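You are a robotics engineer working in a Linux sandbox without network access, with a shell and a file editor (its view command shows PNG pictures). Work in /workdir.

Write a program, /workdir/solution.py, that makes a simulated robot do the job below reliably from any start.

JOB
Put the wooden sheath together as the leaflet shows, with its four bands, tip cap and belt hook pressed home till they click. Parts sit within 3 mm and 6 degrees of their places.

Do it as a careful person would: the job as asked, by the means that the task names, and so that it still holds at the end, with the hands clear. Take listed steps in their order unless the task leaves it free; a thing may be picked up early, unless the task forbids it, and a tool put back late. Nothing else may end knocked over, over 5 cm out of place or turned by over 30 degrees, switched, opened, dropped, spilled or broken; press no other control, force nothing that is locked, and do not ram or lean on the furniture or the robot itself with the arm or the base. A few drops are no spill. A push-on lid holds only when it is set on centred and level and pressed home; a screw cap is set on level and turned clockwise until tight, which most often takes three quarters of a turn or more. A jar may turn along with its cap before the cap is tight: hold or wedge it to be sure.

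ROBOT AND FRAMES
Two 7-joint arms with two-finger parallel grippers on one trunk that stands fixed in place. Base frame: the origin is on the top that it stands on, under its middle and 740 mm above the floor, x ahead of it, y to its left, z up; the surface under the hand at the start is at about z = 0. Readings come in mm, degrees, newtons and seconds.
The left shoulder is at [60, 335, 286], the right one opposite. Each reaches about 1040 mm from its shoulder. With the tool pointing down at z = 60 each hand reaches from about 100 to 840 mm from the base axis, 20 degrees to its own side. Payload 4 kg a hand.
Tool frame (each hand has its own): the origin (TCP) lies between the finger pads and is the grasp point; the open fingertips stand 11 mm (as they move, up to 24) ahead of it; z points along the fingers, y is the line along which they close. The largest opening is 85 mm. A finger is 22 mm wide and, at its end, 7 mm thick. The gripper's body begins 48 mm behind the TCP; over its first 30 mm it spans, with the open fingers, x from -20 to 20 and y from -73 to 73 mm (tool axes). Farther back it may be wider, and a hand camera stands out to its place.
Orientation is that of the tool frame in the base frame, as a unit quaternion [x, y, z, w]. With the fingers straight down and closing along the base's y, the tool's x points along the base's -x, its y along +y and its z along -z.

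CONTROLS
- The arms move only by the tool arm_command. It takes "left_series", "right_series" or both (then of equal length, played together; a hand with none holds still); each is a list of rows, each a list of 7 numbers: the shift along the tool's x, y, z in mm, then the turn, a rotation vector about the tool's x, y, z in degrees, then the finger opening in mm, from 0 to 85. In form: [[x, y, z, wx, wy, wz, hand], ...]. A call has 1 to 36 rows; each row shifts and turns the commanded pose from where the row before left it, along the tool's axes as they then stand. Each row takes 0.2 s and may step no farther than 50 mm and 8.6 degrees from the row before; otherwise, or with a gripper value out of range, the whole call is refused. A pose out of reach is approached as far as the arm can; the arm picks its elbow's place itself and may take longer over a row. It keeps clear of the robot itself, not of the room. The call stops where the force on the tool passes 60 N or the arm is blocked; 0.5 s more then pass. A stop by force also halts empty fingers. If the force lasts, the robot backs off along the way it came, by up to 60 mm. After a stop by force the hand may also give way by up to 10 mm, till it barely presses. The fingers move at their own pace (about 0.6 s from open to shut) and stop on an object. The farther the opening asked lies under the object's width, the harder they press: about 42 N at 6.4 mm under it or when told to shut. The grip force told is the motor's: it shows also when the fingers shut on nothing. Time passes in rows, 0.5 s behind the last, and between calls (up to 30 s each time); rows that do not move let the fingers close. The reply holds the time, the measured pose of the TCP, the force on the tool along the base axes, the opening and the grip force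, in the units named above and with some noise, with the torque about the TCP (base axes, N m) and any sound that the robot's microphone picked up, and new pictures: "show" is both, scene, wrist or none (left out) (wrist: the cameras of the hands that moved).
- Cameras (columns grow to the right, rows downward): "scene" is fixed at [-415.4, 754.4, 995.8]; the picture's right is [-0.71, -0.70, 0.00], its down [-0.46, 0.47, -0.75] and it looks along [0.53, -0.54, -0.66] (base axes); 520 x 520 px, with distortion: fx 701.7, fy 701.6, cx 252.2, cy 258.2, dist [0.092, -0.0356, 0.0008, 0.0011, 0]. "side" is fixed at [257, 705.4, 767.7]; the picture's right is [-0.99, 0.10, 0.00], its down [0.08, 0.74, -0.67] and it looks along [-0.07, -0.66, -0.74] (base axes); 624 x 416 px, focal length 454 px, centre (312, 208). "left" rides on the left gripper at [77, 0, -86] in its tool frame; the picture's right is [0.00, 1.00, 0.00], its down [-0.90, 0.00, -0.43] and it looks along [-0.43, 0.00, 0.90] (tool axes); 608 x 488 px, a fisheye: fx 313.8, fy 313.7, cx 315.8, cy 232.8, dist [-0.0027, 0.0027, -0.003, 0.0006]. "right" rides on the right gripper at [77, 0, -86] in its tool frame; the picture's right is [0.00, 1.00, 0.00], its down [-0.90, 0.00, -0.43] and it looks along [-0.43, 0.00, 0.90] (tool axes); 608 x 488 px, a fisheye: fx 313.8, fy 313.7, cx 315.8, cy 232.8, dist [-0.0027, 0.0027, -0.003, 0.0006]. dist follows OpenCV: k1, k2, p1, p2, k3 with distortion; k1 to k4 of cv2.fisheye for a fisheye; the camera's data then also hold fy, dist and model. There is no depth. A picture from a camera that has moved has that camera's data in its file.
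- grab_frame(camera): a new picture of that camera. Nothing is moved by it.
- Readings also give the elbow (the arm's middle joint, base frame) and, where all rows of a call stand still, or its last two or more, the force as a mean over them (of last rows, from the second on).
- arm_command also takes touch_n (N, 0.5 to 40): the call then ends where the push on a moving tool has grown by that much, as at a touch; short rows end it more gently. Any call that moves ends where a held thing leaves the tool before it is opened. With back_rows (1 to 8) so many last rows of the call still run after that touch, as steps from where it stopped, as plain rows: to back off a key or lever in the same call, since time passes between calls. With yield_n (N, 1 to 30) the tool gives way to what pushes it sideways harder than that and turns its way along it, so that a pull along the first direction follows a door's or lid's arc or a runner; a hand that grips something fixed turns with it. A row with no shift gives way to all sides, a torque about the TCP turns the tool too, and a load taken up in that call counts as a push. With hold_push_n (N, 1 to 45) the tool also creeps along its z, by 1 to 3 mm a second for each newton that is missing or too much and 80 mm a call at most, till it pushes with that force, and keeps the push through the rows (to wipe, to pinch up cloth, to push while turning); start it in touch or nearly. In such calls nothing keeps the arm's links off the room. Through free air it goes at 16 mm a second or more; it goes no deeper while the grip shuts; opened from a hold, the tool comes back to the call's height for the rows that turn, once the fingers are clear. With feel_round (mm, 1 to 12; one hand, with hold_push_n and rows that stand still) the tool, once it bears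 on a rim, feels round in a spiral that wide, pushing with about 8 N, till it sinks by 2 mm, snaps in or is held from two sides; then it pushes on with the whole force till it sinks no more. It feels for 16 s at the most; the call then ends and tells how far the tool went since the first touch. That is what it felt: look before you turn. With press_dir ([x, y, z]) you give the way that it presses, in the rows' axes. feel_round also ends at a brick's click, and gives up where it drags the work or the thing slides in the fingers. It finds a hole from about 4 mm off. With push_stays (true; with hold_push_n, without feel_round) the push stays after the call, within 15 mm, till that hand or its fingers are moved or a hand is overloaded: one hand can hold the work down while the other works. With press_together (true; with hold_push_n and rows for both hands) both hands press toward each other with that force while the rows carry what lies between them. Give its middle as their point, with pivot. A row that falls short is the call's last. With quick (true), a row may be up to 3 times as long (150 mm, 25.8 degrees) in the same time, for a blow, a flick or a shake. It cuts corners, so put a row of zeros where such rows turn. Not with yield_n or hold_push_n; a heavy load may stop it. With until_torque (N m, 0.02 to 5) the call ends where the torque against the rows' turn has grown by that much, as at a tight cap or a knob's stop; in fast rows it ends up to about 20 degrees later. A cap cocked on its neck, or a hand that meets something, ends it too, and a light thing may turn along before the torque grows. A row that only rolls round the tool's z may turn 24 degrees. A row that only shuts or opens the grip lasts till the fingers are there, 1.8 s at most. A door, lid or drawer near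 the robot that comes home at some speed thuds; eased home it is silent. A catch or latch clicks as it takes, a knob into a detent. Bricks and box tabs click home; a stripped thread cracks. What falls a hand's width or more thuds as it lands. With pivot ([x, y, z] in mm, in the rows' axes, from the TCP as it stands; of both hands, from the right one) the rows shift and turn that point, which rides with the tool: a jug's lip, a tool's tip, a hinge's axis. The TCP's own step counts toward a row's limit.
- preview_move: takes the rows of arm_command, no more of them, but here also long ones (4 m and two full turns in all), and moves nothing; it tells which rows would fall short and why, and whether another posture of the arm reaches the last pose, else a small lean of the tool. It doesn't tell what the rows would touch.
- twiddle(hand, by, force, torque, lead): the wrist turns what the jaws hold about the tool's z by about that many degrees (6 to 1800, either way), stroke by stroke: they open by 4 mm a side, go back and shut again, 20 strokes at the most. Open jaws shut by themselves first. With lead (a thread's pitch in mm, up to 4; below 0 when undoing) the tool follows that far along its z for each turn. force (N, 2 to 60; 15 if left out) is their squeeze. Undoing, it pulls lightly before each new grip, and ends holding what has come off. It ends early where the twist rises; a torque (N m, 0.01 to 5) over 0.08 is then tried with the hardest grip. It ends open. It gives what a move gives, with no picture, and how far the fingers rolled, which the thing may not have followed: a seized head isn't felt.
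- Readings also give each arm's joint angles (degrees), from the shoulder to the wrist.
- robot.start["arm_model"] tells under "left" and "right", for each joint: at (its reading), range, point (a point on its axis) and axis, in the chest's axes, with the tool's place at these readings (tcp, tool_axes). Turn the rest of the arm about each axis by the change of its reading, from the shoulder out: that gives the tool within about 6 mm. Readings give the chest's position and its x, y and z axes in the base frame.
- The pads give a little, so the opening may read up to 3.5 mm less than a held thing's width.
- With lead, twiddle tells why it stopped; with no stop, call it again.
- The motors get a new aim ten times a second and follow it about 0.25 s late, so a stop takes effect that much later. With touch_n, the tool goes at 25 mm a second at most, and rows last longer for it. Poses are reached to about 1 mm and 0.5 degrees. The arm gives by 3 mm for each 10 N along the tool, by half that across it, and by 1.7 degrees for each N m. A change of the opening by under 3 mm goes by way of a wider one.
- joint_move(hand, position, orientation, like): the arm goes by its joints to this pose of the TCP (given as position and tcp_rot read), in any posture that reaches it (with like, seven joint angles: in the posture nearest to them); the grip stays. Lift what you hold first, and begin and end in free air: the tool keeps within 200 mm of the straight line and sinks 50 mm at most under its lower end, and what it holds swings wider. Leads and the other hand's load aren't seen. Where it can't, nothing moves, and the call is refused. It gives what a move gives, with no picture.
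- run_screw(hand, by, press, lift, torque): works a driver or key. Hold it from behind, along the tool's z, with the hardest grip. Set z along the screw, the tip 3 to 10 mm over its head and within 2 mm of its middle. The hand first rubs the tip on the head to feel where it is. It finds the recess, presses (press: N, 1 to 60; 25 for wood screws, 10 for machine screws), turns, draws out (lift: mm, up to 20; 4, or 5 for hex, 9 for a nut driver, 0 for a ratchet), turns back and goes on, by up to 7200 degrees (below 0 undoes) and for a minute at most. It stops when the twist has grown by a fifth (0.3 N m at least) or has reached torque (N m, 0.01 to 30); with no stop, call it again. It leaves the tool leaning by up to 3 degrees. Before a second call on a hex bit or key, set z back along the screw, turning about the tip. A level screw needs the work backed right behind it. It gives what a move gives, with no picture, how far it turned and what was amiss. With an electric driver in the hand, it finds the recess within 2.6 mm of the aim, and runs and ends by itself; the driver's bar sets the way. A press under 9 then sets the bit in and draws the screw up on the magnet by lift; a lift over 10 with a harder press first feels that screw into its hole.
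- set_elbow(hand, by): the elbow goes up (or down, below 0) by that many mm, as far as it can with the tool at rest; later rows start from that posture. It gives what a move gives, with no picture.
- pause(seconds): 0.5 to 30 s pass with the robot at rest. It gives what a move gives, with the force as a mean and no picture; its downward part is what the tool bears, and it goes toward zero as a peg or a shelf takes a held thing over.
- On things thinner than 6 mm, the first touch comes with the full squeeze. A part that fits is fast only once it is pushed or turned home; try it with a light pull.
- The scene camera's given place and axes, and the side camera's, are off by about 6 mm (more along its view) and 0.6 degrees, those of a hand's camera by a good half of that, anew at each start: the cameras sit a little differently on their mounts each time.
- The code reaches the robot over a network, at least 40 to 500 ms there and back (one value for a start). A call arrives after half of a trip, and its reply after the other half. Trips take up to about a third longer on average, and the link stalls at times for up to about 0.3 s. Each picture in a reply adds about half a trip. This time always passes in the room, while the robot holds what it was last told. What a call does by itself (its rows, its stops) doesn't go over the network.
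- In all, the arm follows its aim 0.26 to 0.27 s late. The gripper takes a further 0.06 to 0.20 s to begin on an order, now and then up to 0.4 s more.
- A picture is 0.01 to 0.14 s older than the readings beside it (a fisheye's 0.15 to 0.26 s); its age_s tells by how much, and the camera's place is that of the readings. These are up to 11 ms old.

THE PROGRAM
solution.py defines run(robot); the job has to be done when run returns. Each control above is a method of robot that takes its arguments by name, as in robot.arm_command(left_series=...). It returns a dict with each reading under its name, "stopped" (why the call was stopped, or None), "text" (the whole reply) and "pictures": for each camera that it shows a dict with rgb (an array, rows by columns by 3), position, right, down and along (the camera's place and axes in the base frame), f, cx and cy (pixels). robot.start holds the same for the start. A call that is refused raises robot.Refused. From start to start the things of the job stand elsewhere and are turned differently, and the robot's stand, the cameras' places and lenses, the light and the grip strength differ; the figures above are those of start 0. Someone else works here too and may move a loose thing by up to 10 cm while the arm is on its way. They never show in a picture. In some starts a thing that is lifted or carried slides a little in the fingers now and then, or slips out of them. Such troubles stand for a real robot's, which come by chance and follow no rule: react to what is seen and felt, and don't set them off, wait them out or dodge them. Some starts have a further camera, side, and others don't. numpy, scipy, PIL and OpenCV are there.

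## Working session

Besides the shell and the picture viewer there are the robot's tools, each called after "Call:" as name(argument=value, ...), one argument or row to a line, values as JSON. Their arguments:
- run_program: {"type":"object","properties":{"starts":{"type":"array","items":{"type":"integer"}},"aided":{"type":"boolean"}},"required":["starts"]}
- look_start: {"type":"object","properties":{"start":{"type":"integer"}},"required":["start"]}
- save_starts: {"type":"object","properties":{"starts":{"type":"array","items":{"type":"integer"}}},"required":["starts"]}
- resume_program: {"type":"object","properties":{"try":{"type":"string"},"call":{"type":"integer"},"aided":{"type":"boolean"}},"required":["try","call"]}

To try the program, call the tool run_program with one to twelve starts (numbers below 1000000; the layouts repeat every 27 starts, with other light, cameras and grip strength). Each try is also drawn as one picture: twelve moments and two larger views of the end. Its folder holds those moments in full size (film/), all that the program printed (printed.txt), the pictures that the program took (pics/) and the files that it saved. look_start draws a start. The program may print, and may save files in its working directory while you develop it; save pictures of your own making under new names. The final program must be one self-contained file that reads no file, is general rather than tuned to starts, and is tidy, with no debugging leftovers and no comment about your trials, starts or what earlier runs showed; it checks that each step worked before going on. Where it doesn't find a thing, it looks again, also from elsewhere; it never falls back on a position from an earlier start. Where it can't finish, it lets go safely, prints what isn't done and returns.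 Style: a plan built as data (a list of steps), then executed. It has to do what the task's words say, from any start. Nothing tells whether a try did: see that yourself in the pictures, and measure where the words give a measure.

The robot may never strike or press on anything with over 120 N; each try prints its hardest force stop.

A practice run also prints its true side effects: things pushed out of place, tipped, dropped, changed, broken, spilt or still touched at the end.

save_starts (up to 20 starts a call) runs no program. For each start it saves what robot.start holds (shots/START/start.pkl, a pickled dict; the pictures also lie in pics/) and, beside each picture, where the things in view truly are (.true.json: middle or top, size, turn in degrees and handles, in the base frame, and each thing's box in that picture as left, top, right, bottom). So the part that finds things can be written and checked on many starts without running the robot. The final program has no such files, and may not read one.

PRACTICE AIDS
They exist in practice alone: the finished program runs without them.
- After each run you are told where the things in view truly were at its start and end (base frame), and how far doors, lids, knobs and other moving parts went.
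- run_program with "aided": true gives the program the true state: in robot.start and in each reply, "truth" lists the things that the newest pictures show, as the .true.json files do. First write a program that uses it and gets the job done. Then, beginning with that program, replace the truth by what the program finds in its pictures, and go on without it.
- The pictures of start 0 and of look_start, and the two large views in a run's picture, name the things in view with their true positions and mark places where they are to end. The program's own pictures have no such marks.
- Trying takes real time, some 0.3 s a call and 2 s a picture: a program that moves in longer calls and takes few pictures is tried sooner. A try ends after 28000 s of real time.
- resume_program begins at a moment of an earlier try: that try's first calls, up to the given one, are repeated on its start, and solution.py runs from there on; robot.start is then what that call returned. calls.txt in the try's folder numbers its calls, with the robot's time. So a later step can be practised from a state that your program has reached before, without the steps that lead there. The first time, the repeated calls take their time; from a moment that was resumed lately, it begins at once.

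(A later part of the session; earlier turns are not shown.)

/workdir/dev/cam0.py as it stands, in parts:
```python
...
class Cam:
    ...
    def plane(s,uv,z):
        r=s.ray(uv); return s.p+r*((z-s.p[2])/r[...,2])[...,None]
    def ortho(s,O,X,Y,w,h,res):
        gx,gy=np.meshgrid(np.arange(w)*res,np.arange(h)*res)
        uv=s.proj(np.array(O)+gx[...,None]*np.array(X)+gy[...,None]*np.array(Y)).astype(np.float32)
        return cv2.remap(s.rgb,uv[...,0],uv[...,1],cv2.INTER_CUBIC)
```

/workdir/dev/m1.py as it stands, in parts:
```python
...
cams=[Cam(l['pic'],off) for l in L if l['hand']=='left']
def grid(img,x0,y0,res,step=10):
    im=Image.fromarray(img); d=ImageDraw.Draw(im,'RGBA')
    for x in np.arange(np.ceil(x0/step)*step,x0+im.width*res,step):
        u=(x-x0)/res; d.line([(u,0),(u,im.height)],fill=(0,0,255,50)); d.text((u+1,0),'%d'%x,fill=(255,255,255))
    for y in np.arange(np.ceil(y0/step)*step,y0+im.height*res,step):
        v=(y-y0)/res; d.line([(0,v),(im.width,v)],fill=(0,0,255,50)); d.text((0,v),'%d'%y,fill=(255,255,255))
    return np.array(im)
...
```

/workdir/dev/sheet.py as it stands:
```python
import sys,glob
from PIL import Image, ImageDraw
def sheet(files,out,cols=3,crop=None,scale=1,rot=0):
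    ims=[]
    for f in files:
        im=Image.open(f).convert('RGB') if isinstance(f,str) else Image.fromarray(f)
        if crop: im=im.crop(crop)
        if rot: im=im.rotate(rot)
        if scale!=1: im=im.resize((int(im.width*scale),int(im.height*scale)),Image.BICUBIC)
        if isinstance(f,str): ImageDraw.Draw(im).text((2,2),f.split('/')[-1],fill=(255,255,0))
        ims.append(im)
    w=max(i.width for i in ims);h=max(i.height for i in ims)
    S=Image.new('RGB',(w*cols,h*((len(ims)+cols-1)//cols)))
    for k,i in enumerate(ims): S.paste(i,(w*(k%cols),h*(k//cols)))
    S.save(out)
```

Call:
run_program(
  starts=[0],
  aided=true,
)

```text
start 0: the program ran to its end; ended at 86 s after 82 calls; force stops 0; side effects: none; picture: runs/005_start0/film.png
truly, at the start (base frame, mm): sheath back middle [226.0, 129.0, 6.0], turned -103.0 degrees; carved sheath front middle [353.0, 75.0, 9.0], turned -89.0 degrees; sheath peg middle [38.0, 203.0, 8.0], turned -44.0 degrees; sheath peg middle [145.0, 79.0, 8.0], turned -145.0 degrees; sheath peg middle [244.0, 305.0, 3.0], turned -151.0 degrees; sheath peg middle [215.0, 176.0, 19.0], turned 76.0 degrees; brass band middle [380.0, -199.0, 16.0], turned 70.0 degrees; brass band middle [229.0, -82.0, 15.0], turned -101.0 degrees; brass band middle [100.0, -129.0, 14.0], turned -100.0 degrees; brass band middle [269.0, -124.0, 13.0], turned -116.0 degrees; brass tip cap middle [188.0, -330.0, 12.0], turned 101.0 degrees; belt hook middle [436.0, 366.0, 14.0], turned 112.0 degrees; sheath leaflet middle [564.0, 93.0, 133.0], turned -81.0 degrees
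truly, at the end (base frame, mm): sheath back middle [226.0, 129.0, 6.0], turned -101.0 degrees; carved sheath front middle [353.0, 75.0, 9.0], turned -89.0 degrees; sheath peg middle [38.0, 203.0, 8.0], turned -44.0 degrees; sheath peg middle [204.0, 61.0, 12.0], turned -146.0 degrees; sheath peg middle [244.0, 305.0, 3.0], turned -151.0 degrees; sheath peg middle [215.0, 176.0, 19.0], turned 76.0 degrees; brass band middle [380.0, -199.0, 16.0], turned 70.0 degrees; brass band middle [229.0, -82.0, 15.0], turned -101.0 degrees; brass band middle [100.0, -129.0, 14.0], turned -100.0 degrees; brass band middle [269.0, -124.0, 13.0], turned -116.0 degrees; brass tip cap middle [188.0, -330.0, 12.0], turned 101.0 degrees; belt hook middle [436.0, 366.0, 14.0], turned 112.0 degrees; sheath leaflet middle [564.0, 93.0, 133.0], turned -81.0 degrees
eft_grasp_force: 39.9
left_joint angles: [23.1, 68.3, -83.1, 138.2, 79.7, 69.5, 21.9]
left_elbow: [423.8, 189.0, 450.7]
right_position: [349.6, -350.6, 300.6]
right_tcp_rot: [0.0, 1.0, 0.0, 0.0]
right_force: [0.0, -0.1, -0.1]
right_mean force: [0.16, -0.04, 0.05]
right_ft_torque: [-0.02, 0.01, 0.0]
right_gripper_width: 85.2
right_grasp_force: 0.0
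right_joint angles: [-81.2, 21.1, -98.3, 107.6, 21.4, 76.5, 157.2]
right_elbow: [72.0, -477.4, 681.4]
left joints allow a turn about the tool's z of: [160.0, -360.0]
chest position: [-0.1, 0.1, 285.8]
chest axes: [[1.0, 0.0, 0.0], [0.0, 1.0, 0.0], [0.0, 0.0, 1.0]]
left err [-1.   0.9 -0.9] [ 0.23 -0.23  0.  ] F [-0.7, -0.2, -0.7] w 6.2 t 59.5
left err [ 0.9 -0.5  0.3] [-0.11  0.    0.  ] F [0.2, -0.8, -0.7] w 6.2 t 60.9
left err [-1.5  0.1 -0.4] [-0.11  0.    0.11] F [0.0, 0.9, -0.6] w 6.2 t 62.1
left err [ 0.7 -0.6  0.4] [-0.11  0.    0.11] F [0.0, 0.3, -0.3] w 6.2 t 63.3
left err [0.1 0.1 0.7] [-0.11  0.   -0.34] F [-0.1, 0.0, 0.2] w 6.2 t 64.5
[204.4, 60.8, 47.2] [-0.3, 0.6, -0.2] None ['time: 66.0']
[204.4, 60.6, 46.2] [-0.5, -1.0, -0.1] None ['time: 67.2']
[204.4, 60.8, 45.1] [-0.1, 0.1, -0.6] None ['time: 68.4']
[204.5, 60.8, 44.1] [0.5, 0.4, -0.3] None ['time: 69.7']
[204.8, 60.8, 43.5] [1.2, 0.3, 0.6] None ['time: 70.9']
[204.6, 61.1, 42.3] [1.1, -0.4, 0.2] None ['time: 72.1']
[204.8, 60.7, 41.4] [-0.2, 0.4, 0.5] None ['time: 73.3']
[204.5, 60.8, 40.4] [0.0, 0.7, -0.5] None ['time: 74.6']
[204.9, 60.9, 39.3] [-0.4, 0.0, 1.1] None ['time: 75.8']
[204.9, 60.8, 37.9] [0.0, 0.3, 0.1] None ['time: 77.1']
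[205.1, 60.7, 37.6] [0.8, 0.0, 0.9] None ['time: 78.3']
[205.0, 60.7, 37.5] [0.0, 0.1, 5.9] None ['time: 79.5']
[205.0, 60.6, 37.5] [-0.1, 0.6, 9.3] None ['time: 80.8']
[205.0, 60.6, 37.5] [-0.4, -0.1, 7.9] None ['time: 82.0']
left err [-0.3  0.2  0. ] [-0.    0.11  0.  ] F [0.2, -0.1, -0.4] w 19.8 t 84.2
left err [-0.4 -0.3 -3. ] [ 0.23 -0.11  0.11] F [-0.2, -0.3, -0.5] w 19.8 t 85.5
[{'name': 'sheath peg', 'centre': [38.0, 203.0, 8.0], 'size': [6.0, 6.0, 16.0], 'yaw': -44.0, 'tilt': 0, 'foot_top_z': [0.0, 16.0]}, {'name': 'sheath peg', 'centre': [204.0, 61.0, 12.0], 'size': [6.0, 6.0, 16.0], 'yaw': -146.0, 'tilt': 0, 'foot_top_z': [4.0, 20.0]}, {'name': 'sheath peg', 'centre': [244.0, 305.0, 3.0], 'size': [6.0, 6.0, 16.0], 'yaw': -151.0, 'tilt': 90, 'foot_top_z': [-1.0, 7.0]}, {'name': 'sheath peg', 'centre': [215.0, 176.0, 19.0], 'size': [6.0, 6.0, 16.0], 'yaw': 76.0, 'tilt': 0, 'foot_top_z': [11.0, 27.0]}]
```

```bash
cd /workdir; sed -n '1,17p' runs/005_start0/printed.txt | cut -c1-150; grep -E "touch|STOP" runs/005_start0/printed.txt; python3 -c "
import sys,glob; sys.path.insert(0,'dev')
from sheet import *
f=sorted(glob.glob('runs/005_start0/pics/*.png')); f=[x for x in f if '000_' not in x]; print(len(f))
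sheet(f[6:14],'pics/a.png',4,(230,200,430,400),2)
"
```

```text
right err [-0.8 -0.9  0.4] [-0.11 -0.11 -0.11] F [0.0, -0.3, 0.0] w 85.2 t 1.8
left err [-0.6  0.2 -0.3] [0. 0. 0.] F [0.1, -0.6, 0.4] w 85.2 t 4.1
0.3 [289.8, 150.1, 120.0] [0.0, 1.0, 0.0, 0.0] 4.9
0.3 [289.8, 150.2, 120.0] [0.0, 1.0, 0.0, 0.0] 5.7
0.3 [288.3, 150.1, 120.0] [0.0, 1.0, 0.0, 0.0] 6.6
0.3 [288.4, 150.2, 120.1] [0.0, 1.0, 0.0, 0.0] 7.4
0.3 [288.4, 150.2, 120.0] [0.0, 1.0, 0.0, 0.0] 8.2
-0.3 [288.4, 150.2, 120.1] [0.0, 1.0, 0.0, 0.0] 9.1
-0.3 [288.4, 150.2, 120.1] [0.0, 1.0, 0.0, 0.0] 9.9
-0.3 [288.4, 150.2, 120.1] [0.0, 1.0, 0.0, 0.0] 10.8
-0.3 [289.2, 149.6, 120.1] [0.0, 1.0, 0.0, 0.0] 11.6
-0.3 [289.2, 149.7, 120.1] [0.0, 1.0, 0.0, 0.0] 12.4
0 [289.2, 149.7, 120.1] [0.0, 1.0, 0.0, 0.0] 13.3
0 [289.2, 149.7, 120.1] [0.0, 1.0, 0.0, 0.0] 14.1
0 [289.2, 149.7, 120.1] [0.0, 1.0, 0.0, 0.0] 14.9
time: 14.9
left_position: [289.2, 149.7, 120.1]
touch 85 [173.3, 146.1, 57.6] [-0.4, -0.2, 0.4] 85.2
touch 60 [164.1, 142.4, 49.8] [-1.3, -0.1, -1.3] 60.3
touch 40 [159.1, 141.2, 46.4] [0.3, 0.2, 0.6] 40.3
touch 20 [153.1, 139.5, 43.7] [-0.2, -0.7, 0.2] 20.4
touch 6 [149.9, 138.2, 41.2] [-0.1, 0.4, -0.3] 6.7
touch 0 [144.4, 136.8, 38.7] [0.3, -1.1, 0.5] 0.1
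13
```

View /workdir/pics/a.png

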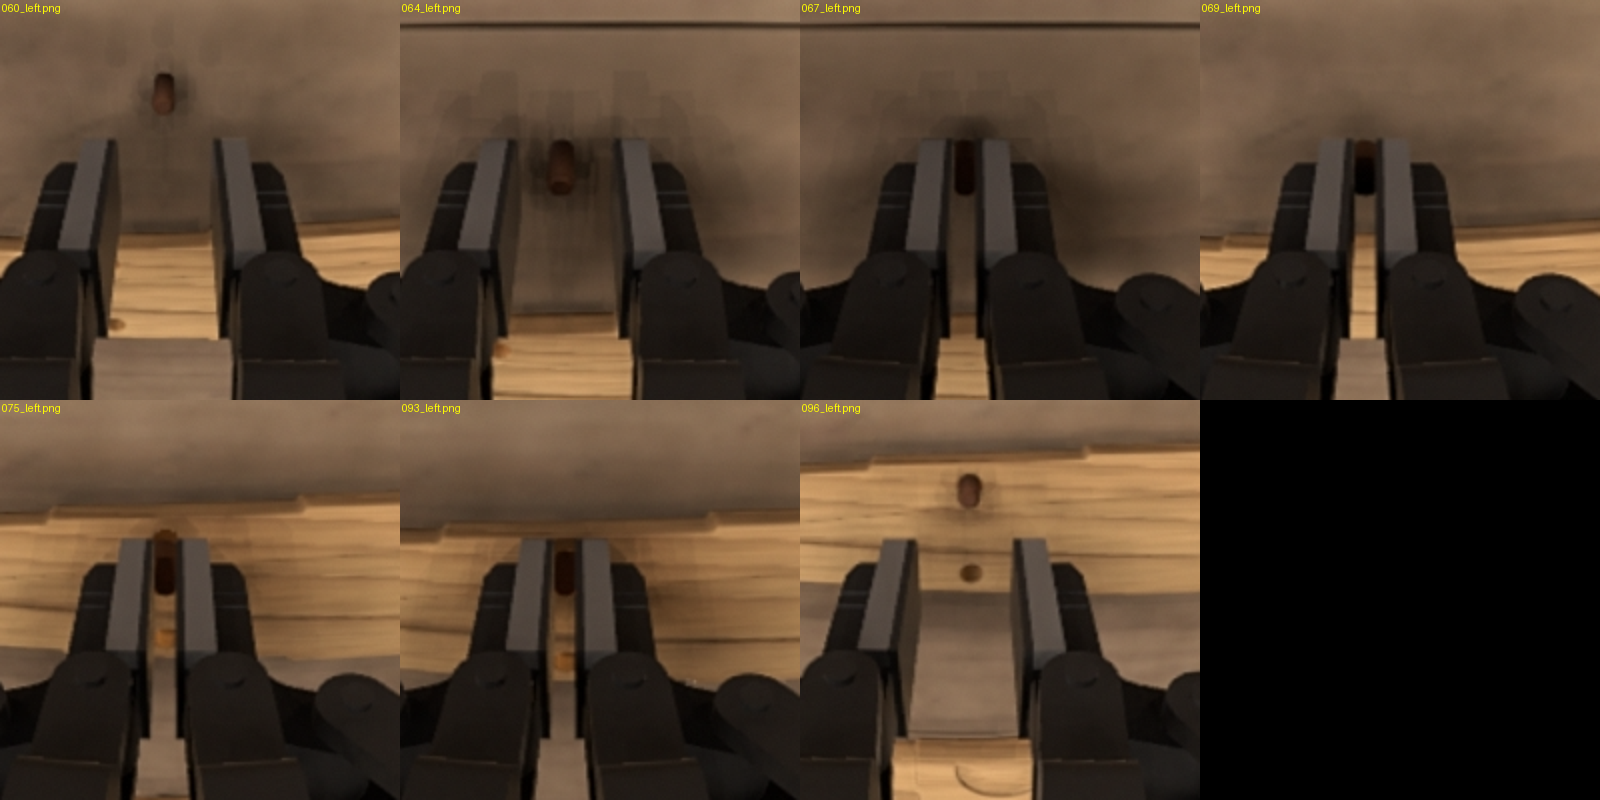

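```bash
cd /workdir; cat > dev/base1.py <<'E'
import numpy as np, pickle, os, sys, time
from scipy.spatial.transform import Rotation as Rot
np.set_printoptions(suppress=True,linewidth=160)
def unit(v):
    v=np.asarray(v,float); return v/np.linalg.norm(v)
def pose(p,R=np.eye(3)):
    T=np.eye(4); T[:3,:3]=R; T[:3,3]=p; return T
def rot(v): return Rot.from_rotvec(v,degrees=True).as_matrix()
def rv(R): return Rot.from_matrix(R).as_rotvec(degrees=True)
def rz(a): return rot([0,0,a])
def ry(a): return rot([0,a,0])
def rx(a): return rot([a,0,0])
DOWN=np.diag([-1.,1,-1])
def down(yaw=0,lean=0): return rz(yaw)@ry(-lean)@DOWN
def split(R):
    z=R[:,2]; ax=np.cross([0,0,-1],z); s=np.linalg.norm(ax); sw=ax/max(s,1e-9)*np.degrees(np.arctan2(s,-z[2]))
    Y=rot(sw).T@R@DOWN; return sw,np.degrees(np.arctan2(Y[1,0],Y[0,0]))
def join(sw,yaw): return rot(sw)@rz(yaw)@DOWN
def up(T,d): return pose([0,0,d])@T
LOG=[];ARM=[]
class Bot:
    def __init__(s,robot):
        s.r=robot; s.last=robot.start; s.grip={h:(85. if robot.start[h+'_gripper_width']>80 else 0 if robot.start[h+'_grasp_force']>10 else robot.start[h+'_gripper_width']) for h in('left','right')}
        s.cmd={h:s.meas(h) for h in('left','right')}
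    def meas(s,h): return pose(s.last[h+'_position'],Rot.from_quat(s.last[h+'_tcp_rot']).as_matrix())
    def rows(s,A,B,g,step=40,turn=8,spin=0):
        s0,y0=split(A[:3,:3]); s1,y1=split(B[:3,:3]); dy=(y1-y0+180)%360-180+360*spin
        n=int(max(1,np.ceil(np.linalg.norm(B[:3,3]-A[:3,3])/step),np.ceil((np.linalg.norm(s1-s0)+abs(dy))/turn)))
        out=[];P=A
        for i in range(1,n+1):
            t=i/n; Q=pose(A[:3,3]*(1-t)+B[:3,3]*t,join(s0*(1-t)+s1*t,y0+dy*t)); D=np.linalg.inv(P)@Q; P=Q
            out.append([*map(float,D[:3,3]),*map(float,rv(D[:3,:3])),float(g)])
        return out
    def go(s,h,T,g=None,step=40,turn=8,still=0,spin=0,aim=None,**kw):
        if g is not None: s.grip[h]=g
        rows=s.rows(s.cmd[h],T,s.grip[h],step,turn,spin)+[[0,0,0,0,0,0,s.grip[h]]]*still
        s.cmd[h]=T
        for i in range(0,len(rows),36):
            s.last=s.r.arm_command(**{h+'_series':rows[i:i+36]},**kw); ARM.append({k:v for k,v in s.last.items() if k not in('pictures','truth')})
            if s.last['stopped']: s.cmd[h]=s.meas(h); break
        M=s.meas(h); A=T if aim is None else aim
        print(h[0],M[:3,3],'err',(M[:3,3]-A[:3,3]).round(1),rv(M[:3,:3]@A[:3,:3].T).round(1),'F',s.last[h+'_force'],'M',s.last[h+'_ft_torque'],'w',s.last[h+'_gripper_width'],'q7',s.last[h+'_joint angles'][6],'t',s.last['time'],s.last['stopped'] or '',s.extra())
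        if np.linalg.norm(M[:3,3]-T[:3,3])>8: s.cmd[h]=M
        return s.last
    def extra(s): return [l for l in s.last['text'].split('\n') if not l.startswith(('left_','right_','chest','time','left joints','right joints'))] or ''
    def fine(s,h,T,g=None,n=4,tol=.3,atol=.15,**kw):
        s.go(h,T,g,**kw)
        for i in range(n):
            M=s.meas(h); d=T[:3,3]-M[:3,3]; w=rv(T[:3,:3]@M[:3,:3].T)
            if np.linalg.norm(d[:2])<tol and abs(d[2])<.7 and np.linalg.norm(w)<atol*2: break
            C=s.cmd[h]; s.go(h,pose(C[:3,3]+.7*d,rot(.7*w)@C[:3,:3]),aim=T)
    def shift(s,h,d,**kw): return s.go(h,pose(d)@s.cmd[h],**kw)
    def hand(s,h,g,n=3): return s.go(h,s.cmd[h],g=g,still=n)
    def snap(s,h,tag=''):
        r=s.r.grab_frame(camera=h)
        LOG.append(dict(tag=tag,hand=h,T=s.meas(h) if h in('left','right') else None,pic=r['pictures'][h],truth=r.get('truth'),w=s.last.get(h+'_gripper_width')))
        return r
    def tell(s,h,*names):
        r=s.snap(h); print('  TRUTH',[(t['name'][-8:],t['centre'],t['yaw'],t['tilt'],t['foot_top_z']) for t in r['truth'] if any(n in t['name'] for n in names)])
def save():
    pickle.dump(LOG,open('log.pkl','wb')); pickle.dump(ARM,open('arm.pkl','wb'))
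E
cat > dev/e3.py <<'E'
def peg(b,h,P,z0,H,R=down(0)):
    b.go(h,pose([*P,z0+60],R),g=20); b.fine(h,pose([*P,z0+33.5],R)); b.hand(h,0); b.shift(h,[0,0,45])
    b.go(h,pose([*H,80],R)); b.fine(h,pose([*H,47],R))
    b.shift(h,[0,0,-14],step=2,touch_n=8); b.hand(h,14); b.shift(h,[0,0,40])
def run(robot):
    b=Bot(robot); h='left'
    try:
        b.go('right',pose([350,-350,300],down(0)))
        for rows in ([[0,0,0,0,0,90,85]],[[0,0,0,0,0,-90,85]],[[-600,0,0,0,0,0,85]],[[100,0,100,0,0,0,85],[300,100,100,0,0,0,85]],[[0,-500,0,0,0,0,85]]):
            r=robot.preview_move(left_series=rows); print(r)
        for g in (85,60,40,20,0):
            b.go(h,pose([290,150-190,45],down(0)) if 0 else pose([380,290,35],down(0)),g=g,still=3)
            b.go(h,pose([380,290,0],down(0)),step=2,touch_n=3)
            b.shift(h,[0,0,10])
        b.go(h,pose([300,200,100],down(0)))
        peg(b,h,[145,79],0,[204.4,60.8])
        peg(b,h,[215,176],11,[234,61.2])
        # peg near the shoulder, with the right hand
        b.go(h,pose([350,350,250],down(0)))
        h='right'
        b.go(h,pose([300,0,200],down(0)))
        R=down(90,-25)@rz(180)
        print(robot.preview_move(right_series=b.rows(b.cmd[h],pose([38,203,80],R),85,100,30))['text'])
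        print(robot.preview_move(right_series=b.rows(b.cmd[h],pose([38,203,80],down(-90,0)),85,100,30))['text'])
        b.go(h,pose([350,-350,300],down(0)))
        h='left'
        b.go(h,pose([300,100,150],down(0)))
        for yaw,lean in((90,-20),(90,20),(0,-30),(45,30),(90,30),(90,40),(180,30),(135,30)):
            print(yaw,lean,robot.preview_move(left_series=b.rows(b.cmd[h],pose([38,203,60],down(yaw,lean)),85,100,30))['text'])
    finally: save()
E
cat dev/base1.py dev/e3.py > solution.py
```

```text
(no output)
```

Call:
run_program(
  starts=[0],
  aided=true,
)

```text
start 0: the program ran to its end; ended at 78 s after 67 calls; force stops 0; side effects: none; picture: runs/006_start0/film.png
truly, at the start (base frame, mm): sheath back middle [226.0, 129.0, 6.0], turned -103.0 degrees; carved sheath front middle [353.0, 75.0, 9.0], turned -89.0 degrees; sheath peg middle [38.0, 203.0, 8.0], turned -44.0 degrees; sheath peg middle [145.0, 79.0, 8.0], turned -145.0 degrees; sheath peg middle [244.0, 305.0, 3.0], turned -151.0 degrees; sheath peg middle [215.0, 176.0, 19.0], turned 76.0 degrees; brass band middle [380.0, -199.0, 16.0], turned 70.0 degrees; brass band middle [229.0, -82.0, 15.0], turned -101.0 degrees; brass band middle [100.0, -129.0, 14.0], turned -100.0 degrees; brass band middle [269.0, -124.0, 13.0], turned -116.0 degrees; brass tip cap middle [188.0, -330.0, 12.0], turned 101.0 degrees; belt hook middle [436.0, 366.0, 14.0], turned 112.0 degrees; sheath leaflet middle [564.0, 93.0, 133.0], turned -81.0 degrees
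truly, at the end (base frame, mm): sheath back middle [225.0, 129.0, 6.0], turned -104.0 degrees; carved sheath front middle [353.0, 75.0, 9.0], turned -89.0 degrees; sheath peg middle [38.0, 203.0, 8.0], turned -44.0 degrees; sheath peg middle [203.0, 61.0, 12.0], turned -146.0 degrees; sheath peg middle [244.0, 305.0, 3.0], turned -151.0 degrees; sheath peg middle [233.0, 62.0, 12.0], turned 76.0 degrees; brass band middle [380.0, -199.0, 16.0], turned 70.0 degrees; brass band middle [229.0, -82.0, 15.0], turned -101.0 degrees; brass band middle [100.0, -129.0, 14.0], turned -100.0 degrees; brass band middle [269.0, -124.0, 13.0], turned -116.0 degrees; brass tip cap middle [188.0, -330.0, 12.0], turned 101.0 degrees; belt hook middle [436.0, 366.0, 14.0], turned 112.0 degrees; sheath leaflet middle [564.0, 93.0, 133.0], turned -81.0 degrees
8  60.8  39.7] err [0.3 0.4 6.1] [-0.1 -0.  -0. ] F [0.4, 0.2, 2.0] M [-0.02, 0.0, 0.02] w 6.1 q7 46.2 t 62.4 stopped in row 7 (left hand): the force on the tool changed by as much as was asked; the commanded pose now lies on the row's line, as far along as the tool got ["stopped in row 7 (left hand): the force on the tool changed by as much as was asked; the commanded pose now lies on the row's line, as far along as the tool got"]
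l [234.8  60.8  39.7] err [0. 0. 0.] [0. 0. 0.] F [-0.3, 1.1, -0.1] M [-0.02, -0.01, 0.01] w 14.0 q7 46.2 t 64.5  
l [234.7  60.8  79.2] err [-0.1  0.  -0.5] [-0.1 -0.1  0. ] F [-0.1, -0.4, -0.3] M [0.04, -0.02, -0.03] w 14.0 q7 50.3 t 65.3  
l [349.8 349.6 249.6] err [-0.2 -0.4 -0.4] [-0.2  0.  -0.2] F [-1.0, -0.3, 0.0] M [0.02, 0.03, 0.02] w 14.0 q7 105.2 t 67.7  
r [300.6  -1.9 200.5] err [ 0.6 -1.9  0.5] [0.  0.  0.1] F [0.5, -0.5, 0.3] M [-0.01, 0.0, 0.03] w 85.2 q7 97.1 t 71.2  
right hand would fall short: row 4 (row 4: the arm would meet the robot's body; short by 80.0 mm and 22.0 degrees; no clear posture reaches the last pose from here; it does with the tool turned by [21.0, -19.0, 9.0] degrees about the base axes)
right hand would fall short: row 4 (row 4: the arm would meet the other arm; short by 40.0 mm and 11.0 degrees; no clear posture reaches the last pose from here; it does with the tool turned by [15.0, 0.0, 0.0] degrees about the base axes)
r [ 351.7 -351.1  300.6] err [ 1.7 -1.1  0.6] [0.  0.  0.1] F [-0.8, 0.0, 0.3] M [-0.01, 0.0, -0.03] w 85.2 q7 154.2 t 74.8  
l [299.3  99.2 150.6] err [-0.7 -0.8  0.6] [ 0.3 -0.1 -0.1] F [1.0, 1.0, 0.4] M [0.01, -0.01, -0.02] w 14.0 q7 71.7 t 76.9  
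90 -20 left hand would fall short: row 2, 3, 4 (row 2: joint 4 at its end (1 is at the shoulder); short by 23.0 mm and 7.0 degrees; no clear posture reaches the last pose from here)
90 20 every row is in reach
0 -30 left hand would fall short: row 3 (row 3: joint 4 at its end (1 is at the shoulder); short by 67.0 mm and 7.0 degrees; no clear posture reaches the last pose from here; it does with the tool turned by [0.0, 15.0, 0.0] degrees about the base axes)
45 30 every row is in reach
90 30 every row is in reach
90 40 every row is in reach
180 30 left hand would fall short: row 6, 7 (row 6: joint 4, 7 at its end (1 is at the shoulder); short by 28.0 mm and 16.0 degrees; no clear posture reaches the last pose from here; it does with the tool turned by [13.0, 0.0, -7.0] degrees about the base axes)
135 30 every row is in reach
```

```bash
cd /workdir; head -c 9000 $(ls -d runs/* | tail -1)/printed.txt | cut -c1-420 | head -48
```

```text
r [ 349.3 -350.9  300.2] err [-0.7 -0.9  0.2] [ 0.2 -0.1  0.1] F [-0.3, -0.9, -0.1] M [0.04, -0.04, -0.01] w 85.2 q7 157.4 t 1.7  
{'stopped': None, 'text': 'left hand would fall short: row 1 (row 1: joint 6, 7 at its end (1 is at the shoulder); short by 1.0 mm and 8.0 degrees; another posture of the arm reaches the last pose)', 'left hand would fall short': 'row 1 (row 1: joint 6, 7 at its end (1 is at the shoulder); short by 1.0 mm and 8.0 degrees; another posture of the arm reaches the last pose)', 'truth': [{'name': 'sheath back', 'centre': 
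{'stopped': None, 'text': 'every row is in reach', 'every row is in reach': '', 'truth': [{'name': 'sheath back', 'centre': [226.0, 129.0, 6.0], 'size': [11.0, 73.0, 342.0], 'yaw': -103.0, 'tilt': 90, 'foot_top_z': [0.0, 11.0]}, {'name': 'carved sheath front', 'centre': [353.0, 75.0, 9.0], 'size': [342.0, 73.0, 18.0], 'yaw': -89.0, 'tilt': 0, 'foot_top_z': [0.0, 19.0]}, {'name': 'sheath peg', 'centre': [38.0, 203.0, 
{'stopped': None, 'text': 'left hand would fall short: row 1 (row 1: joint 4, 6 at its end (1 is at the shoulder); short by 348.0 mm and 0.0 degrees; no clear posture reaches the last pose from here)', 'left hand would fall short': 'row 1 (row 1: joint 4, 6 at its end (1 is at the shoulder); short by 348.0 mm and 0.0 degrees; no clear posture reaches the last pose from here)', 'truth': [{'name': 'sheath back', 'centr
{'stopped': None, 'text': 'left hand would fall short: row 2 (row 2: joint 4, 7 at its end (1 is at the shoulder); short by 130.0 mm and 0.0 degrees; no clear posture reaches the last pose from here)', 'left hand would fall short': 'row 2 (row 2: joint 4, 7 at its end (1 is at the shoulder); short by 130.0 mm and 0.0 degrees; no clear posture reaches the last pose from here)', 'truth': [{'name': 'sheath back', 'centr
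{'stopped': None, 'text': 'left hand would fall short: row 1 (row 1: joint 4, 6 at its end (1 is at the shoulder); short by 140.0 mm and 0.0 degrees; no clear posture reaches the last pose from here)', 'left hand would fall short': 'row 1 (row 1: joint 4, 6 at its end (1 is at the shoulder); short by 140.0 mm and 0.0 degrees; no clear posture reaches the last pose from here)', 'trut
```

```bash
cd /workdir; grep -E "^[lr] " runs/006_start0/printed.txt | cut -c1-150 | sed -n '2,48p'
```

```text
l [379.5 289.3  34.7] err [-0.5 -0.7 -0.3] [0. 0. 0.] F [0.6, 0.1, -0.1] M [0.0, 0.03, 0.04] w 85.2 q7 139.1 t 5.2  
l [379.8 289.4  27.4] err [-0.2 -0.6 27.4] [-0.1  0.   0.1] F [0.4, -0.6, 0.9] M [-0.01, -0.01, 0.03] w 85.2 q7 138.2 t 7.0 stopped in row 6 (left han
l [380.1 290.1  37.8] err [0.3 0.7 0.4] [ 0.1 -0.1 -0.1] F [-0.8, -0.4, -0.4] M [-0.01, 0.01, 0.04] w 85.2 q7 139.4 t 7.8  
l [380.1 290.4  35.1] err [0.1 0.4 0.1] [0. 0. 0.] F [-0.3, 0.4, 0.4] M [-0.02, -0.03, 0.04] w 60.4 q7 139.1 t 9.3  
l [380.3 290.2  18.9] err [ 0.3  0.2 18.9] [0. 0. 0.] F [-0.2, -0.2, 0.5] M [-0.02, 0.0, 0.03] w 60.4 q7 136.9 t 12.0 stopped in row 11 (left hand): t
l [380.2 289.9  29.1] err [-0.1 -0.3  0.2] [ 0.  -0.1  0. ] F [0.3, 0.5, -0.2] M [-0.03, 0.01, 0.01] w 60.4 q7 137.9 t 12.8  
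l [380.1 290.2  34.5] err [ 0.1  0.2 -0.5] [ 0.  -0.1  0. ] F [-0.2, -0.1, -0.1] M [-0.01, 0.01, 0.01] w 40.4 q7 138.5 t 14.3  
l [379.9 290.4  22.5] err [-0.1  0.4 22.5] [0. 0. 0.] F [0.1, -0.4, 0.2] M [-0.01, 0.02, 0.02] w 40.4 q7 136.9 t 16.6 stopped in row 8 (left hand): th
l [379.4 290.5  32.5] err [-0.5  0.1  0. ] [ 0.  -0.1  0. ] F [-0.4, -0.5, 0.1] M [0.01, -0.02, -0.01] w 40.4 q7 137.9 t 17.4  
l [380.4 289.8  34.9] err [ 0.4 -0.2 -0.1] [ 0.  -0.1  0. ] F [0.4, 0.3, 0.4] M [-0.03, 0.0, 0.02] w 20.5 q7 138.2 t 18.8  
l [380.3 289.9  23.9] err [ 0.3 -0.1 23.9] [ 0.  -0.1  0.1] F [0.5, 0.1, 0.7] M [0.01, -0.01, -0.02] w 20.5 q7 136.7 t 21.0 stopped in row 8 (left han
l [380.  290.1  33.6] err [-0.3  0.2 -0.3] [ 0.1 -0.1 -0.1] F [-0.2, 0.0, 0.4] M [-0.02, 0.01, -0.02] w 20.5 q7 137.7 t 21.9  
l [379.6 290.2  34.5] err [-0.4  0.2 -0.5] [ 0.  -0.1  0. ] F [0.1, 0.6, -0.7] M [-0.02, 0.01, 0.0] w 0.3 q7 137.9 t 23.3  
l [379.4 289.5  23.7] err [-0.6 -0.5 23.7] [ 0.  -0.1  0. ] F [0.6, -1.0, 0.5] M [-0.01, 0.0, -0.04] w 0.3 q7 136.3 t 25.4 stopped in row 8 (left hand
l [379.2 289.6  33.4] err [-0.2  0.1 -0.3] [ 0.1 -0.1  0. ] F [0.5, -0.1, 0.0] M [0.02, -0.02, -0.01] w 0.3 q7 137.3 t 26.3  
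l [301.  200.5 101.2] err [1.  0.5 1.2] [ 0.3  0.1 -0.3] F [-0.2, 0.5, 0.7] M [0.01, 0.02, -0.04] w 0.3 q7 126.8 t 27.7  
l [144.2  79.3  60.6] err [-0.8  0.3  0.6] [ 0.5  0.2 -0.3] F [-0.4, 0.7, 0.3] M [0.01, 0.02, 0.02] w 20.2 q7 79.9 t 29.6  
l [143.8  79.6  33.7] err [-1.2  0.6  0.2] [ 0.3  0.3 -0.3] F [-0.5, 1.3, -0.6] M [0.05, -0.04, -0.02] w 20.2 q7 75.7 t 30.4  
l [144.8  79.   34. ] err [-0.2  0.   0.5] [-0.1  0.   0.1] F [-1.3, 0.1, 0.1] M [0.03, -0.01, 0.0] w 20.2 q7 74.8 t 31.2  
l [144.8  79.   34.1] err [-1.   0.4  0.7] [ 0.1  0.1 -0.1] F [-0.9, 0.7, 0.1] M [0.0, -0.03, 0.0] w 6.0 q7 74.8 t 33.1  
l [145.6  79.   79.8] err [-0.2  0.4  1.4] [ 0.1  0.1 -0.1] F [0.2, -0.4, -0.9] M [-0.02, 0.0, 0.01] w 6.0 q7 82.0 t 34.1  
l [204.8  60.5  79.7] err [ 0.4 -0.3 -0.3] [0.2 0.3 0. ] F [0.5, -0.1, 0.1] M [0.0, 0.01, 0.01] w 6.0 q7 92.0 t 35.1  
l [204.1  61.5  46.9] err [-0.3  0.7 -0.1] [0.1 0.2 0. ] F [-0.8, 0.2, 0.5] M [0.03, -0.03, 0.02] w 6.0 q7 86.8 t 36.0  
l [204.8  60.9  47.1] err [0.4 0.1 0.1] [0.2 0.2 0. ] F [0.1, -0.3, 0.4] M [0.01, 0.0, 0.01] w 6.0 q7 86.9 t 36.8  
l [204.7  60.8  47. ] err [0.3 0.  0. ] [-0.2 -0.2  0. ] F [-0.1, -0.1, -0.5] M [0.0, 0.0, 0.0] w 6.0 q7 86.3 t 37.6  
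l [204.7  61.   47.1] err [0.3 0.2 0.1] [-0.2 -0.2  0. ] F [0.7, 0.5, 0.0] M [-0.01, -0.02, -0.02] w 6.0 q7 86.3 t 38.5  
l [204.   60.4  47.2] err [-0.4 -0.4  0.2] [0.2 0.2 0. ] F [0.3, -0.1, -0.6] M [0.01, 0.04, -0.01] w 6.0 q7 86.8 t 39.3  
l [204.   60.4  38.1] err [0.1 0.3 5.2] [0.1 0.2 0. ] F [0.5, 0.2, 0.0] M [0.02, 0.02, -0.02] w 6.0 q7 85.5 t 41.2 stopped in row 7 (left hand): the f
l [204.   60.4  38. ] err [ 0.   0.  -0.1] [0. 0. 0.] F [0.7, -0.3, -0.3] M [0.01, 0.02, 0.01] w 13.9 q7 85.5 t 42.9  
l [202.9  61.4  78.3] err [-1.1  1.   0.2] [-0.1 -0.1  0. ] F [-0.4, -0.7, 0.5] M [-0.05, -0.02, -0.01] w 13.9 q7 90.4 t 43.7  
l [216.3 176.8  71.4] err [1.3 0.8 0.4] [0.  0.1 0. ] F [-0.2, -0.2, -0.2] M [-0.02, -0.01, -0.04] w 20.2 q7 93.8 t 45.3  
l [216.4 175.2  53.5] err [ 1.4 -0.8  9. ] [0.  0.2 0. ] F [0.7, -0.4, -0.2] M [0.0, 0.0, -0.02] w 20.2 q7 44.2 t 48.7  ['left hand out of reach, appr
l [216.5 174.9  48. ] err [ 1.5 -1.1  3.5] [0.5 0.3 0. ] F [-0.3, 0.4, 0.4] M [-0.01, 0.03, -0.02] w 20.2 q7 43.1 t 49.7  
l [216.6 174.9  48. ] err [ 1.6 -1.1  3.5] [0.5 0.5 0. ] F [0.7, -0.2, -1.1] M [0.0, 0.02, -0.02] w 20.2 q7 43.2 t 50.6  ['left hand out of reach, app
l [216.9 173.2  46.7] err [ 1.9 -2.8  2.2] [0.5 0.5 0. ] F [0.4, 0.4, -0.6] M [0.01, -0.02, 0.02] w 20.2 q7 43.0 t 51.5  
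l [216.9 173.3  46.7] err [ 1.9 -2.7  2.2] [0.5 0.3 0. ] F [0.5, 0.1, 0.4] M [0.01, -0.04, 0.02] w 20.2 q7 43.0 t 52.4  ['left hand out of reach, appr
l [216.9 173.3  46.8] err [0.  0.  0.1] [0.  0.1 0. ] F [0.3, 0.0, 0.9] M [0.0, 0.02, 0.0] w 6.1 q7 43.0 t 54.0  
l [218.2 174.   91.9] err [1.3 0.7 0.2] [0. 0. 0.] F [0.3, -0.5, 0.1] M [0.01, -0.01, 0.02] w 6.1 q7 50.7 t 55.0  
l [234.2  60.5  79.5] err [ 0.2 -0.7 -0.5] [ 0.  -0.2  0. ] F [-0.4, 0.5, 0.4] M [0.01, -0.01, -0.01] w 6.1 q7 50.0 t 56.3  
l [233.5  61.5  46.6] err [-0.5  0.3 -0.4] [ 0.  -0.1  0. ] F [0.6, 0.4, -0.2] M [0.0, 0.0, -0.01] w 6.1 q7 46.7 t 57.1  
l [234.2  60.7  47. ] err [ 0.2 -0.5  0. ] [ 0.  -0.2  0. ] F [-0.6, 0.6, 0.6] M [0.0, 0.0, -0.01] w 6.1 q7 47.0 t 58.0  
l [234.   62.3  46.7] err [ 0.   1.1 -0.3] [ 0.  -0.1  0. ] F [-0.2, 0.3, -0.2] M [0.0, 0.03, -0.01] w 6.1 q7 46.9 t 58.8  
l [233.6  61.5  46.8] err [-0.4  0.3 -0.2] [0.  0.6 0. ] F [0.3, -0.6, 0.0] M [0.02, 0.01, 0.03] w 6.1 q7 47.8 t 59.7  
l [234.2  60.7  46.6] err [ 0.2 -0.5 -0.4] [-0.1 -0.1  0. ] F [-0.6, -0.7, -0.5] M [-0.02, -0.02, -0.03] w 6.1 q7 47.0 t 60.5  
l [234.8  60.8  39.7] err [0.3 0.4 6.1] [-0.1 -0.  -0. ] F [0.4, 0.2, 2.0] M [-0.02, 0.0, 0.02] w 6.1 q7 46.2 t 62.4 stopped in row 7 (left hand): the
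l [234.8  60.8  39.7] err [0. 0. 0.] [0. 0. 0.] F [-0.3, 1.1, -0.1] M [-0.02, -0.01, 0.01] w 14.0 q7 46.2 t 64.5  
l [234.7  60.8  79.2] err [-0.1  0.  -0.5] [-0.1 -0.1  0. ] F [-0.1, -0.4, -0.3] M [0.04, -0.02, -0.03] w 14.0 q7 50.3 t 65.3  
```

```bash
cd /workdir; python3 - <<'E'
import sys; sys.path.insert(0,'dev')
from m1 import *
print(cams[3].plane(np.array([[503/1.3,223/1.3+60],[531/1.3,212/1.3+60]]),3))
print(cams[8].plane(np.array([[(1377-790)/1.3,(762-728)/1.3+60],[(1391-790)/1.3,(759-728)/1.3+60]]),3))
X=np.array([np.cos(np.radians(-89.3)),np.sin(np.radians(-89.3)),0]); Y=np.cross([0,0,1],X)
m=np.array([353,75,0.])-X*164-Y*7.5
print(m,X,Y)
res=.25
Image.fromarray(grid(cams[3].ortho([190,270,3],[1,0,0],[0,1,0],400,280,res),190,270,res)).resize((800,560)).save('pics/a.png')
E
```

```text
[[246.65967719 297.83600391   3.        ]
 [241.11424225 312.39317551   3.        ]]
[[243.8778436  302.98256451   3.        ]
 [240.64468697 312.41337936   3.        ]]
[343.49697159 238.89613312   0.        ] [ 0.012217   -0.99992537  0.        ] [ 0.99992537  0.012217   -0.        ]
```

View /workdir/pics/a.png

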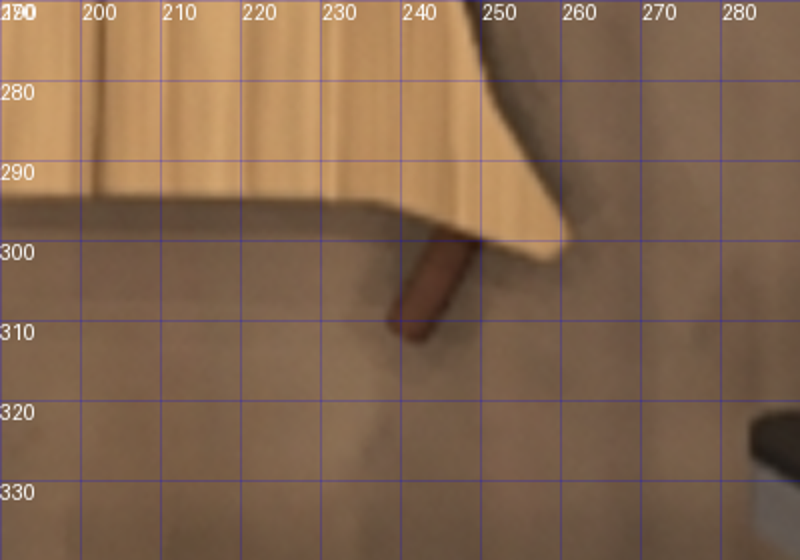

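```bash
cd /workdir; sed -i "s/,s.last\['stopped'\] or '',s.extra())/,[x[:60] for x in s.extra()] or '')/" dev/base1.py; cat >> dev/base1.py <<'E'
def ext(w): return np.sqrt(3600-(w/2-5)**2)-35.9
def at(P,R,tx=0,w=6): return pose(np.array(P,float)-R@[tx,0,ext(w)],R)
E
cat > dev/e4.py <<'E'
def peg(b,h,P,z0,H,R,R2,tx=0,hz=9.5):
    b.go(h,at([*P,z0+40],R,tx),g=20); b.fine(h,at([*P,z0+hz],R,tx),n=2); b.hand(h,0); b.shift(h,[0,0,45])
    b.go(h,at([*H,60],R2,tx)); b.fine(h,at([*H,13.5+hz],R2,tx),n=3)
    b.shift(h,[0,0,-14],step=2,touch_n=8); b.hand(h,14); b.shift(h,[0,0,40])
def run(robot):
    b=Bot(robot); h='left'
    try:
        b.go('right',pose([350,-350,300],down(0)))
        b.go(h,pose([300,150,150],down(90)))
        peg(b,h,[145,79],0,[204.4,60.8],down(90),down(90))
        peg(b,h,[215,176],11,[234,61.2],down(90,15),down(90,15),6,8.5)
        peg(b,h,[38,203],0,[196.2,257.6],down(90,25),down(90,25),8.8,8.6)
        b.tell(h,'peg','back')
        b.go(h,pose([300,450,200],down(90)))
        b.go(h,pose([300,600,200],down(90)))
        h='right'
        b.go(h,pose([300,0,200],down(-61)))
        d=np.array([-.485,.875,0]); P=np.array([244,305,0])+9*d
        b.go(h,at(P+[0,0,30],down(-61)),g=16); b.fine(h,at(P+[0,0,5],down(-61)),n=2); b.shift(h,[0,0,-8],step=1,touch_n=3); b.shift(h,[0,0,.7]); b.hand(h,0); b.shift(h,[0,0,50]); b.tell(h,'peg')
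        b.go(h,at([340,-330,50],down(-90))); b.shift(h,[0,0,-45]); b.shift(h,[0,0,-8],step=1,touch_n=3); b.hand(h,16); b.shift(h,[0,0,50]); b.tell(h,'peg')
        r=b.snap(h); P=[t['centre'] for t in r['truth'] if 'peg' in t['name'] and t['centre'][1]<-200][0]
        R=down(-90,-55); A=np.array([P[0],P[1]-5.5,0])
        b.go(h,at(A+[0,0,30],R,-11)); b.fine(h,at(A+[0,0,5],R,-11),n=2); b.shift(h,[0,0,-8],step=1,touch_n=3); b.shift(h,[0,0,.5]); b.snap(h); b.hand(h,0); b.shift(h,[0,0,50]); b.tell(h,'peg')
        b.go(h,at([340,-200,120],down(-180,35),-11)); b.tell(h,'peg')
        H=np.array([237.2,258.1,0])+[2.5,0,0]
        b.go(h,at(H+[0,0,60],down(-180,35),-11)); b.fine(h,at(H+[0,0,28],down(-180,35),-11),n=3); b.tell(h,'peg')
        b.shift(h,[0,0,-14],step=2,touch_n=5); b.tell(h,'peg'); b.hand(h,14); b.shift(h,[0,0,40]); b.tell(h,'peg','back')
        b.go(h,pose([300,0,200],down(-90)))
        b.snap(h)
    finally: save()
E
cat dev/base1.py dev/e4.py > solution.py
```

```text
(no output)
```

Call:
run_program(
  starts=[0],
  aided=true,
)

```text
start 0: the program ran to its end; ended at 113 s after 85 calls; force stops 0; side effects: none; picture: runs/007_start0/film.png
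truly, at the start (base frame, mm): sheath back middle [226.0, 129.0, 6.0], turned -103.0 degrees; carved sheath front middle [353.0, 75.0, 9.0], turned -89.0 degrees; sheath peg middle [38.0, 203.0, 8.0], turned -44.0 degrees; sheath peg middle [145.0, 79.0, 8.0], turned -145.0 degrees; sheath peg middle [244.0, 305.0, 3.0], turned -151.0 degrees; sheath peg middle [215.0, 176.0, 19.0], turned 76.0 degrees; brass band middle [380.0, -199.0, 16.0], turned 70.0 degrees; brass band middle [229.0, -82.0, 15.0], turned -101.0 degrees; brass band middle [100.0, -129.0, 14.0], turned -100.0 degrees; brass band middle [269.0, -124.0, 13.0], turned -116.0 degrees; brass tip cap middle [188.0, -330.0, 12.0], turned 101.0 degrees; belt hook middle [436.0, 366.0, 14.0], turned 112.0 degrees; sheath leaflet middle [564.0, 93.0, 133.0], turned -81.0 degrees
truly, at the end (base frame, mm): sheath back middle [227.0, 129.0, 6.0], turned -104.0 degrees; carved sheath front middle [353.0, 75.0, 9.0], turned -89.0 degrees; sheath peg middle [197.0, 258.0, 12.0], turned -44.0 degrees; sheath peg middle [205.0, 60.0, 12.0], turned -145.0 degrees; sheath peg middle [241.0, 258.0, 19.0], turned 12.0 degrees; sheath peg middle [235.0, 61.0, 12.0], turned 76.0 degrees; brass band middle [380.0, -199.0, 16.0], turned 70.0 degrees; brass band middle [229.0, -82.0, 15.0], turned -101.0 degrees; brass band middle [100.0, -129.0, 14.0], turned -100.0 degrees; brass band middle [269.0, -124.0, 13.0], turned -116.0 degrees; brass tip cap middle [188.0, -330.0, 12.0], turned 101.0 degrees; belt hook middle [436.0, 366.0, 14.0], turned 112.0 degrees; sheath leaflet middle [564.0, 93.0, 133.0], turned -81.0 degrees
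.0, 0, [4.0, 20.0]), ('eath peg', [205.0, 60.0, 12.0], -145.0, 0, [4.0, 20.0]), ('eath peg', [339.0, -339.0, 53.0], 178.0, 91, [49.0, 56.0])]
r [ 364.  -200.2  133.3] err [ 1.2 -0.2 -0.1] [-0.3 -0.1 -0.3] F [0.6, -0.7, -1.2] M [0.0, 0.01, -0.03] w 6.0 q7 -18.7 t 97.2 
  TRUTH [('eath peg', [197.0, 258.0, 12.0], -44.0, 0, [4.0, 20.0]), ('eath peg', [205.0, 60.0, 12.0], -145.0, 0, [4.0, 20.0]), ('eath peg', [344.0, -200.0, 115.0], 11.0, 179, [107.0, 123.0]), ('eath peg', [235.0, 61.0, 12.0], 76.0, 0, [4.0, 20.0])]
r [265.2 258.   72.6] err [ 2.7 -0.1 -0.8] [-0.2 -0.2 -0.3] F [-0.5, 0.2, 0.0] M [0.03, 0.02, -0.02] w 6.0 q7 -58.6 t 100.5 
r [265.  258.5  40.5] err [ 2.5  0.4 -0.9] [-0.2 -0.2 -0.2] F [-0.2, 0.2, 0.5] M [-0.04, 0.0, -0.01] w 6.0 q7 -57.3 t 101.5 
r [263.6 258.6  40.9] err [ 1.1  0.5 -0.5] [-0.2 -0.2 -0.2] F [-0.3, -0.5, -0.1] M [0.04, 0.04, 0.02] w 6.0 q7 -57.3 t 102.3 
r [263.  258.   41.3] err [ 0.5 -0.1 -0.1] [ 0.2  0.2 -0.2] F [-0.8, -0.5, -0.8] M [0.0, -0.04, 0.01] w 6.0 q7 -56.9 t 103.2 
r [262.4 259.4  41.4] err [-0.1  1.3 -0. ] [-0.1 -0.2  0.3] F [0.6, 0.4, 0.0] M [-0.01, -0.03, -0.01] w 6.0 q7 -57.1 t 104.0 
  TRUTH [('eath peg', [197.0, 258.0, 12.0], -44.0, 0, [4.0, 20.0]), ('eath peg', [205.0, 60.0, 12.0], -145.0, 0, [4.0, 20.0]), ('eath peg', [242.0, 259.0, 23.0], 12.0, 178, [15.0, 31.0]), ('eath peg', [235.0, 61.0, 12.0], 76.0, 0, [4.0, 20.0])]
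r [262.8 258.6  37. ] err [3.1 1.1 8.5] [-0.2 -0.1 -0.1] F [0.0, -0.9, 1.2] M [-0.03, 0.02, 0.02] w 6.0 q7 -56.7 t 105.9 ['stopped in row 5 (right hand): the force on the tool changed']
  TRUTH [('eath peg', [197.0, 258.0, 12.0], -44.0, 0, [4.0, 20.0]), ('eath peg', [205.0, 60.0, 12.0], -145.0, 0, [4.0, 20.0]), ('eath peg', [242.0, 259.0, 19.0], 12.0, 178, [11.0, 27.0]), ('eath peg', [235.0, 61.0, 12.0], 76.0, 0, [4.0, 20.0])]
r [262.2 257.9  37.3] err [-0.6 -0.7  0.3] [0. 0. 0.] F [-0.7, 0.8, -0.4] M [0.01, 0.01, 0.01] w 14.4 q7 -56.7 t 107.7 
r [262.4 258.5  76.9] err [-0.4 -0.1 -0.1] [ 0.  -0.1  0. ] F [-1.3, -0.1, -0.9] M [0.01, 0.03, -0.01] w 14.4 q7 -58.4 t 108.5 
  TRUTH [('ath back', [227.0, 129.0, 6.0], -104.0, 90, [0.0, 11.0]), ('eath peg', [197.0, 258.0, 12.0], -44.0, 0, [4.0, 20.0]), ('eath peg', [205.0, 60.0, 12.0], -145.0, 0, [4.0, 20.0]), ('eath peg', [241.0, 258.0, 19.0], 12.0, 180, [11.0, 27.0]), ('eath peg', [235.0, 61.0, 12.0], 76.0, 0, [4.0, 20.0])]
r [298.3  -0.4 200.4] err [-1.7 -0.4  0.4] [ 0.2  0.  -0.2] F [0.0, -0.9, 0.1] M [0.03, -0.01, 0.04] w 14.4 q7 22.0 t 112.5
```

```bash
cd /workdir; cat > dev/e5.py <<'E'
def run(robot):
    b=Bot(robot); h='right'
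    try:
        R=down(-90); P=[241,258]; H=[238,258.2]
        b.go(h,at([*P,50],R),g=20); b.fine(h,at([*P,20.5],R),n=2); b.hand(h,0); b.shift(h,[0,0,5])
        b.fine(h,at([*H,23],R),n=3)
        b.shift(h,[0,0,-14],step=2,touch_n=8); b.hand(h,14); b.shift(h,[0,0,40]); b.tell(h,'peg')
        b.hand(h,0); b.fine(h,at([*H,23],R),n=1); b.shift(h,[0,0,-16],step=2,touch_n=35); b.shift(h,[0,0,40]); b.tell(h,'peg')
        b.go(h,pose([300,-300,200],down(-90)),g=85)
        h='left'
        b.go(h,pose([300,300,200],down(90)),g=85)
        b.go(h,pose([290,150,100],down(0,-20)),still=2); b.snap(h)
    finally: save()
E
cat dev/base1.py dev/e5.py > solution.py; tail -2 runs/007_start0/calls.txt
```

```text
84 112.5 s arm_command
85 112.6 s grab_frame
```

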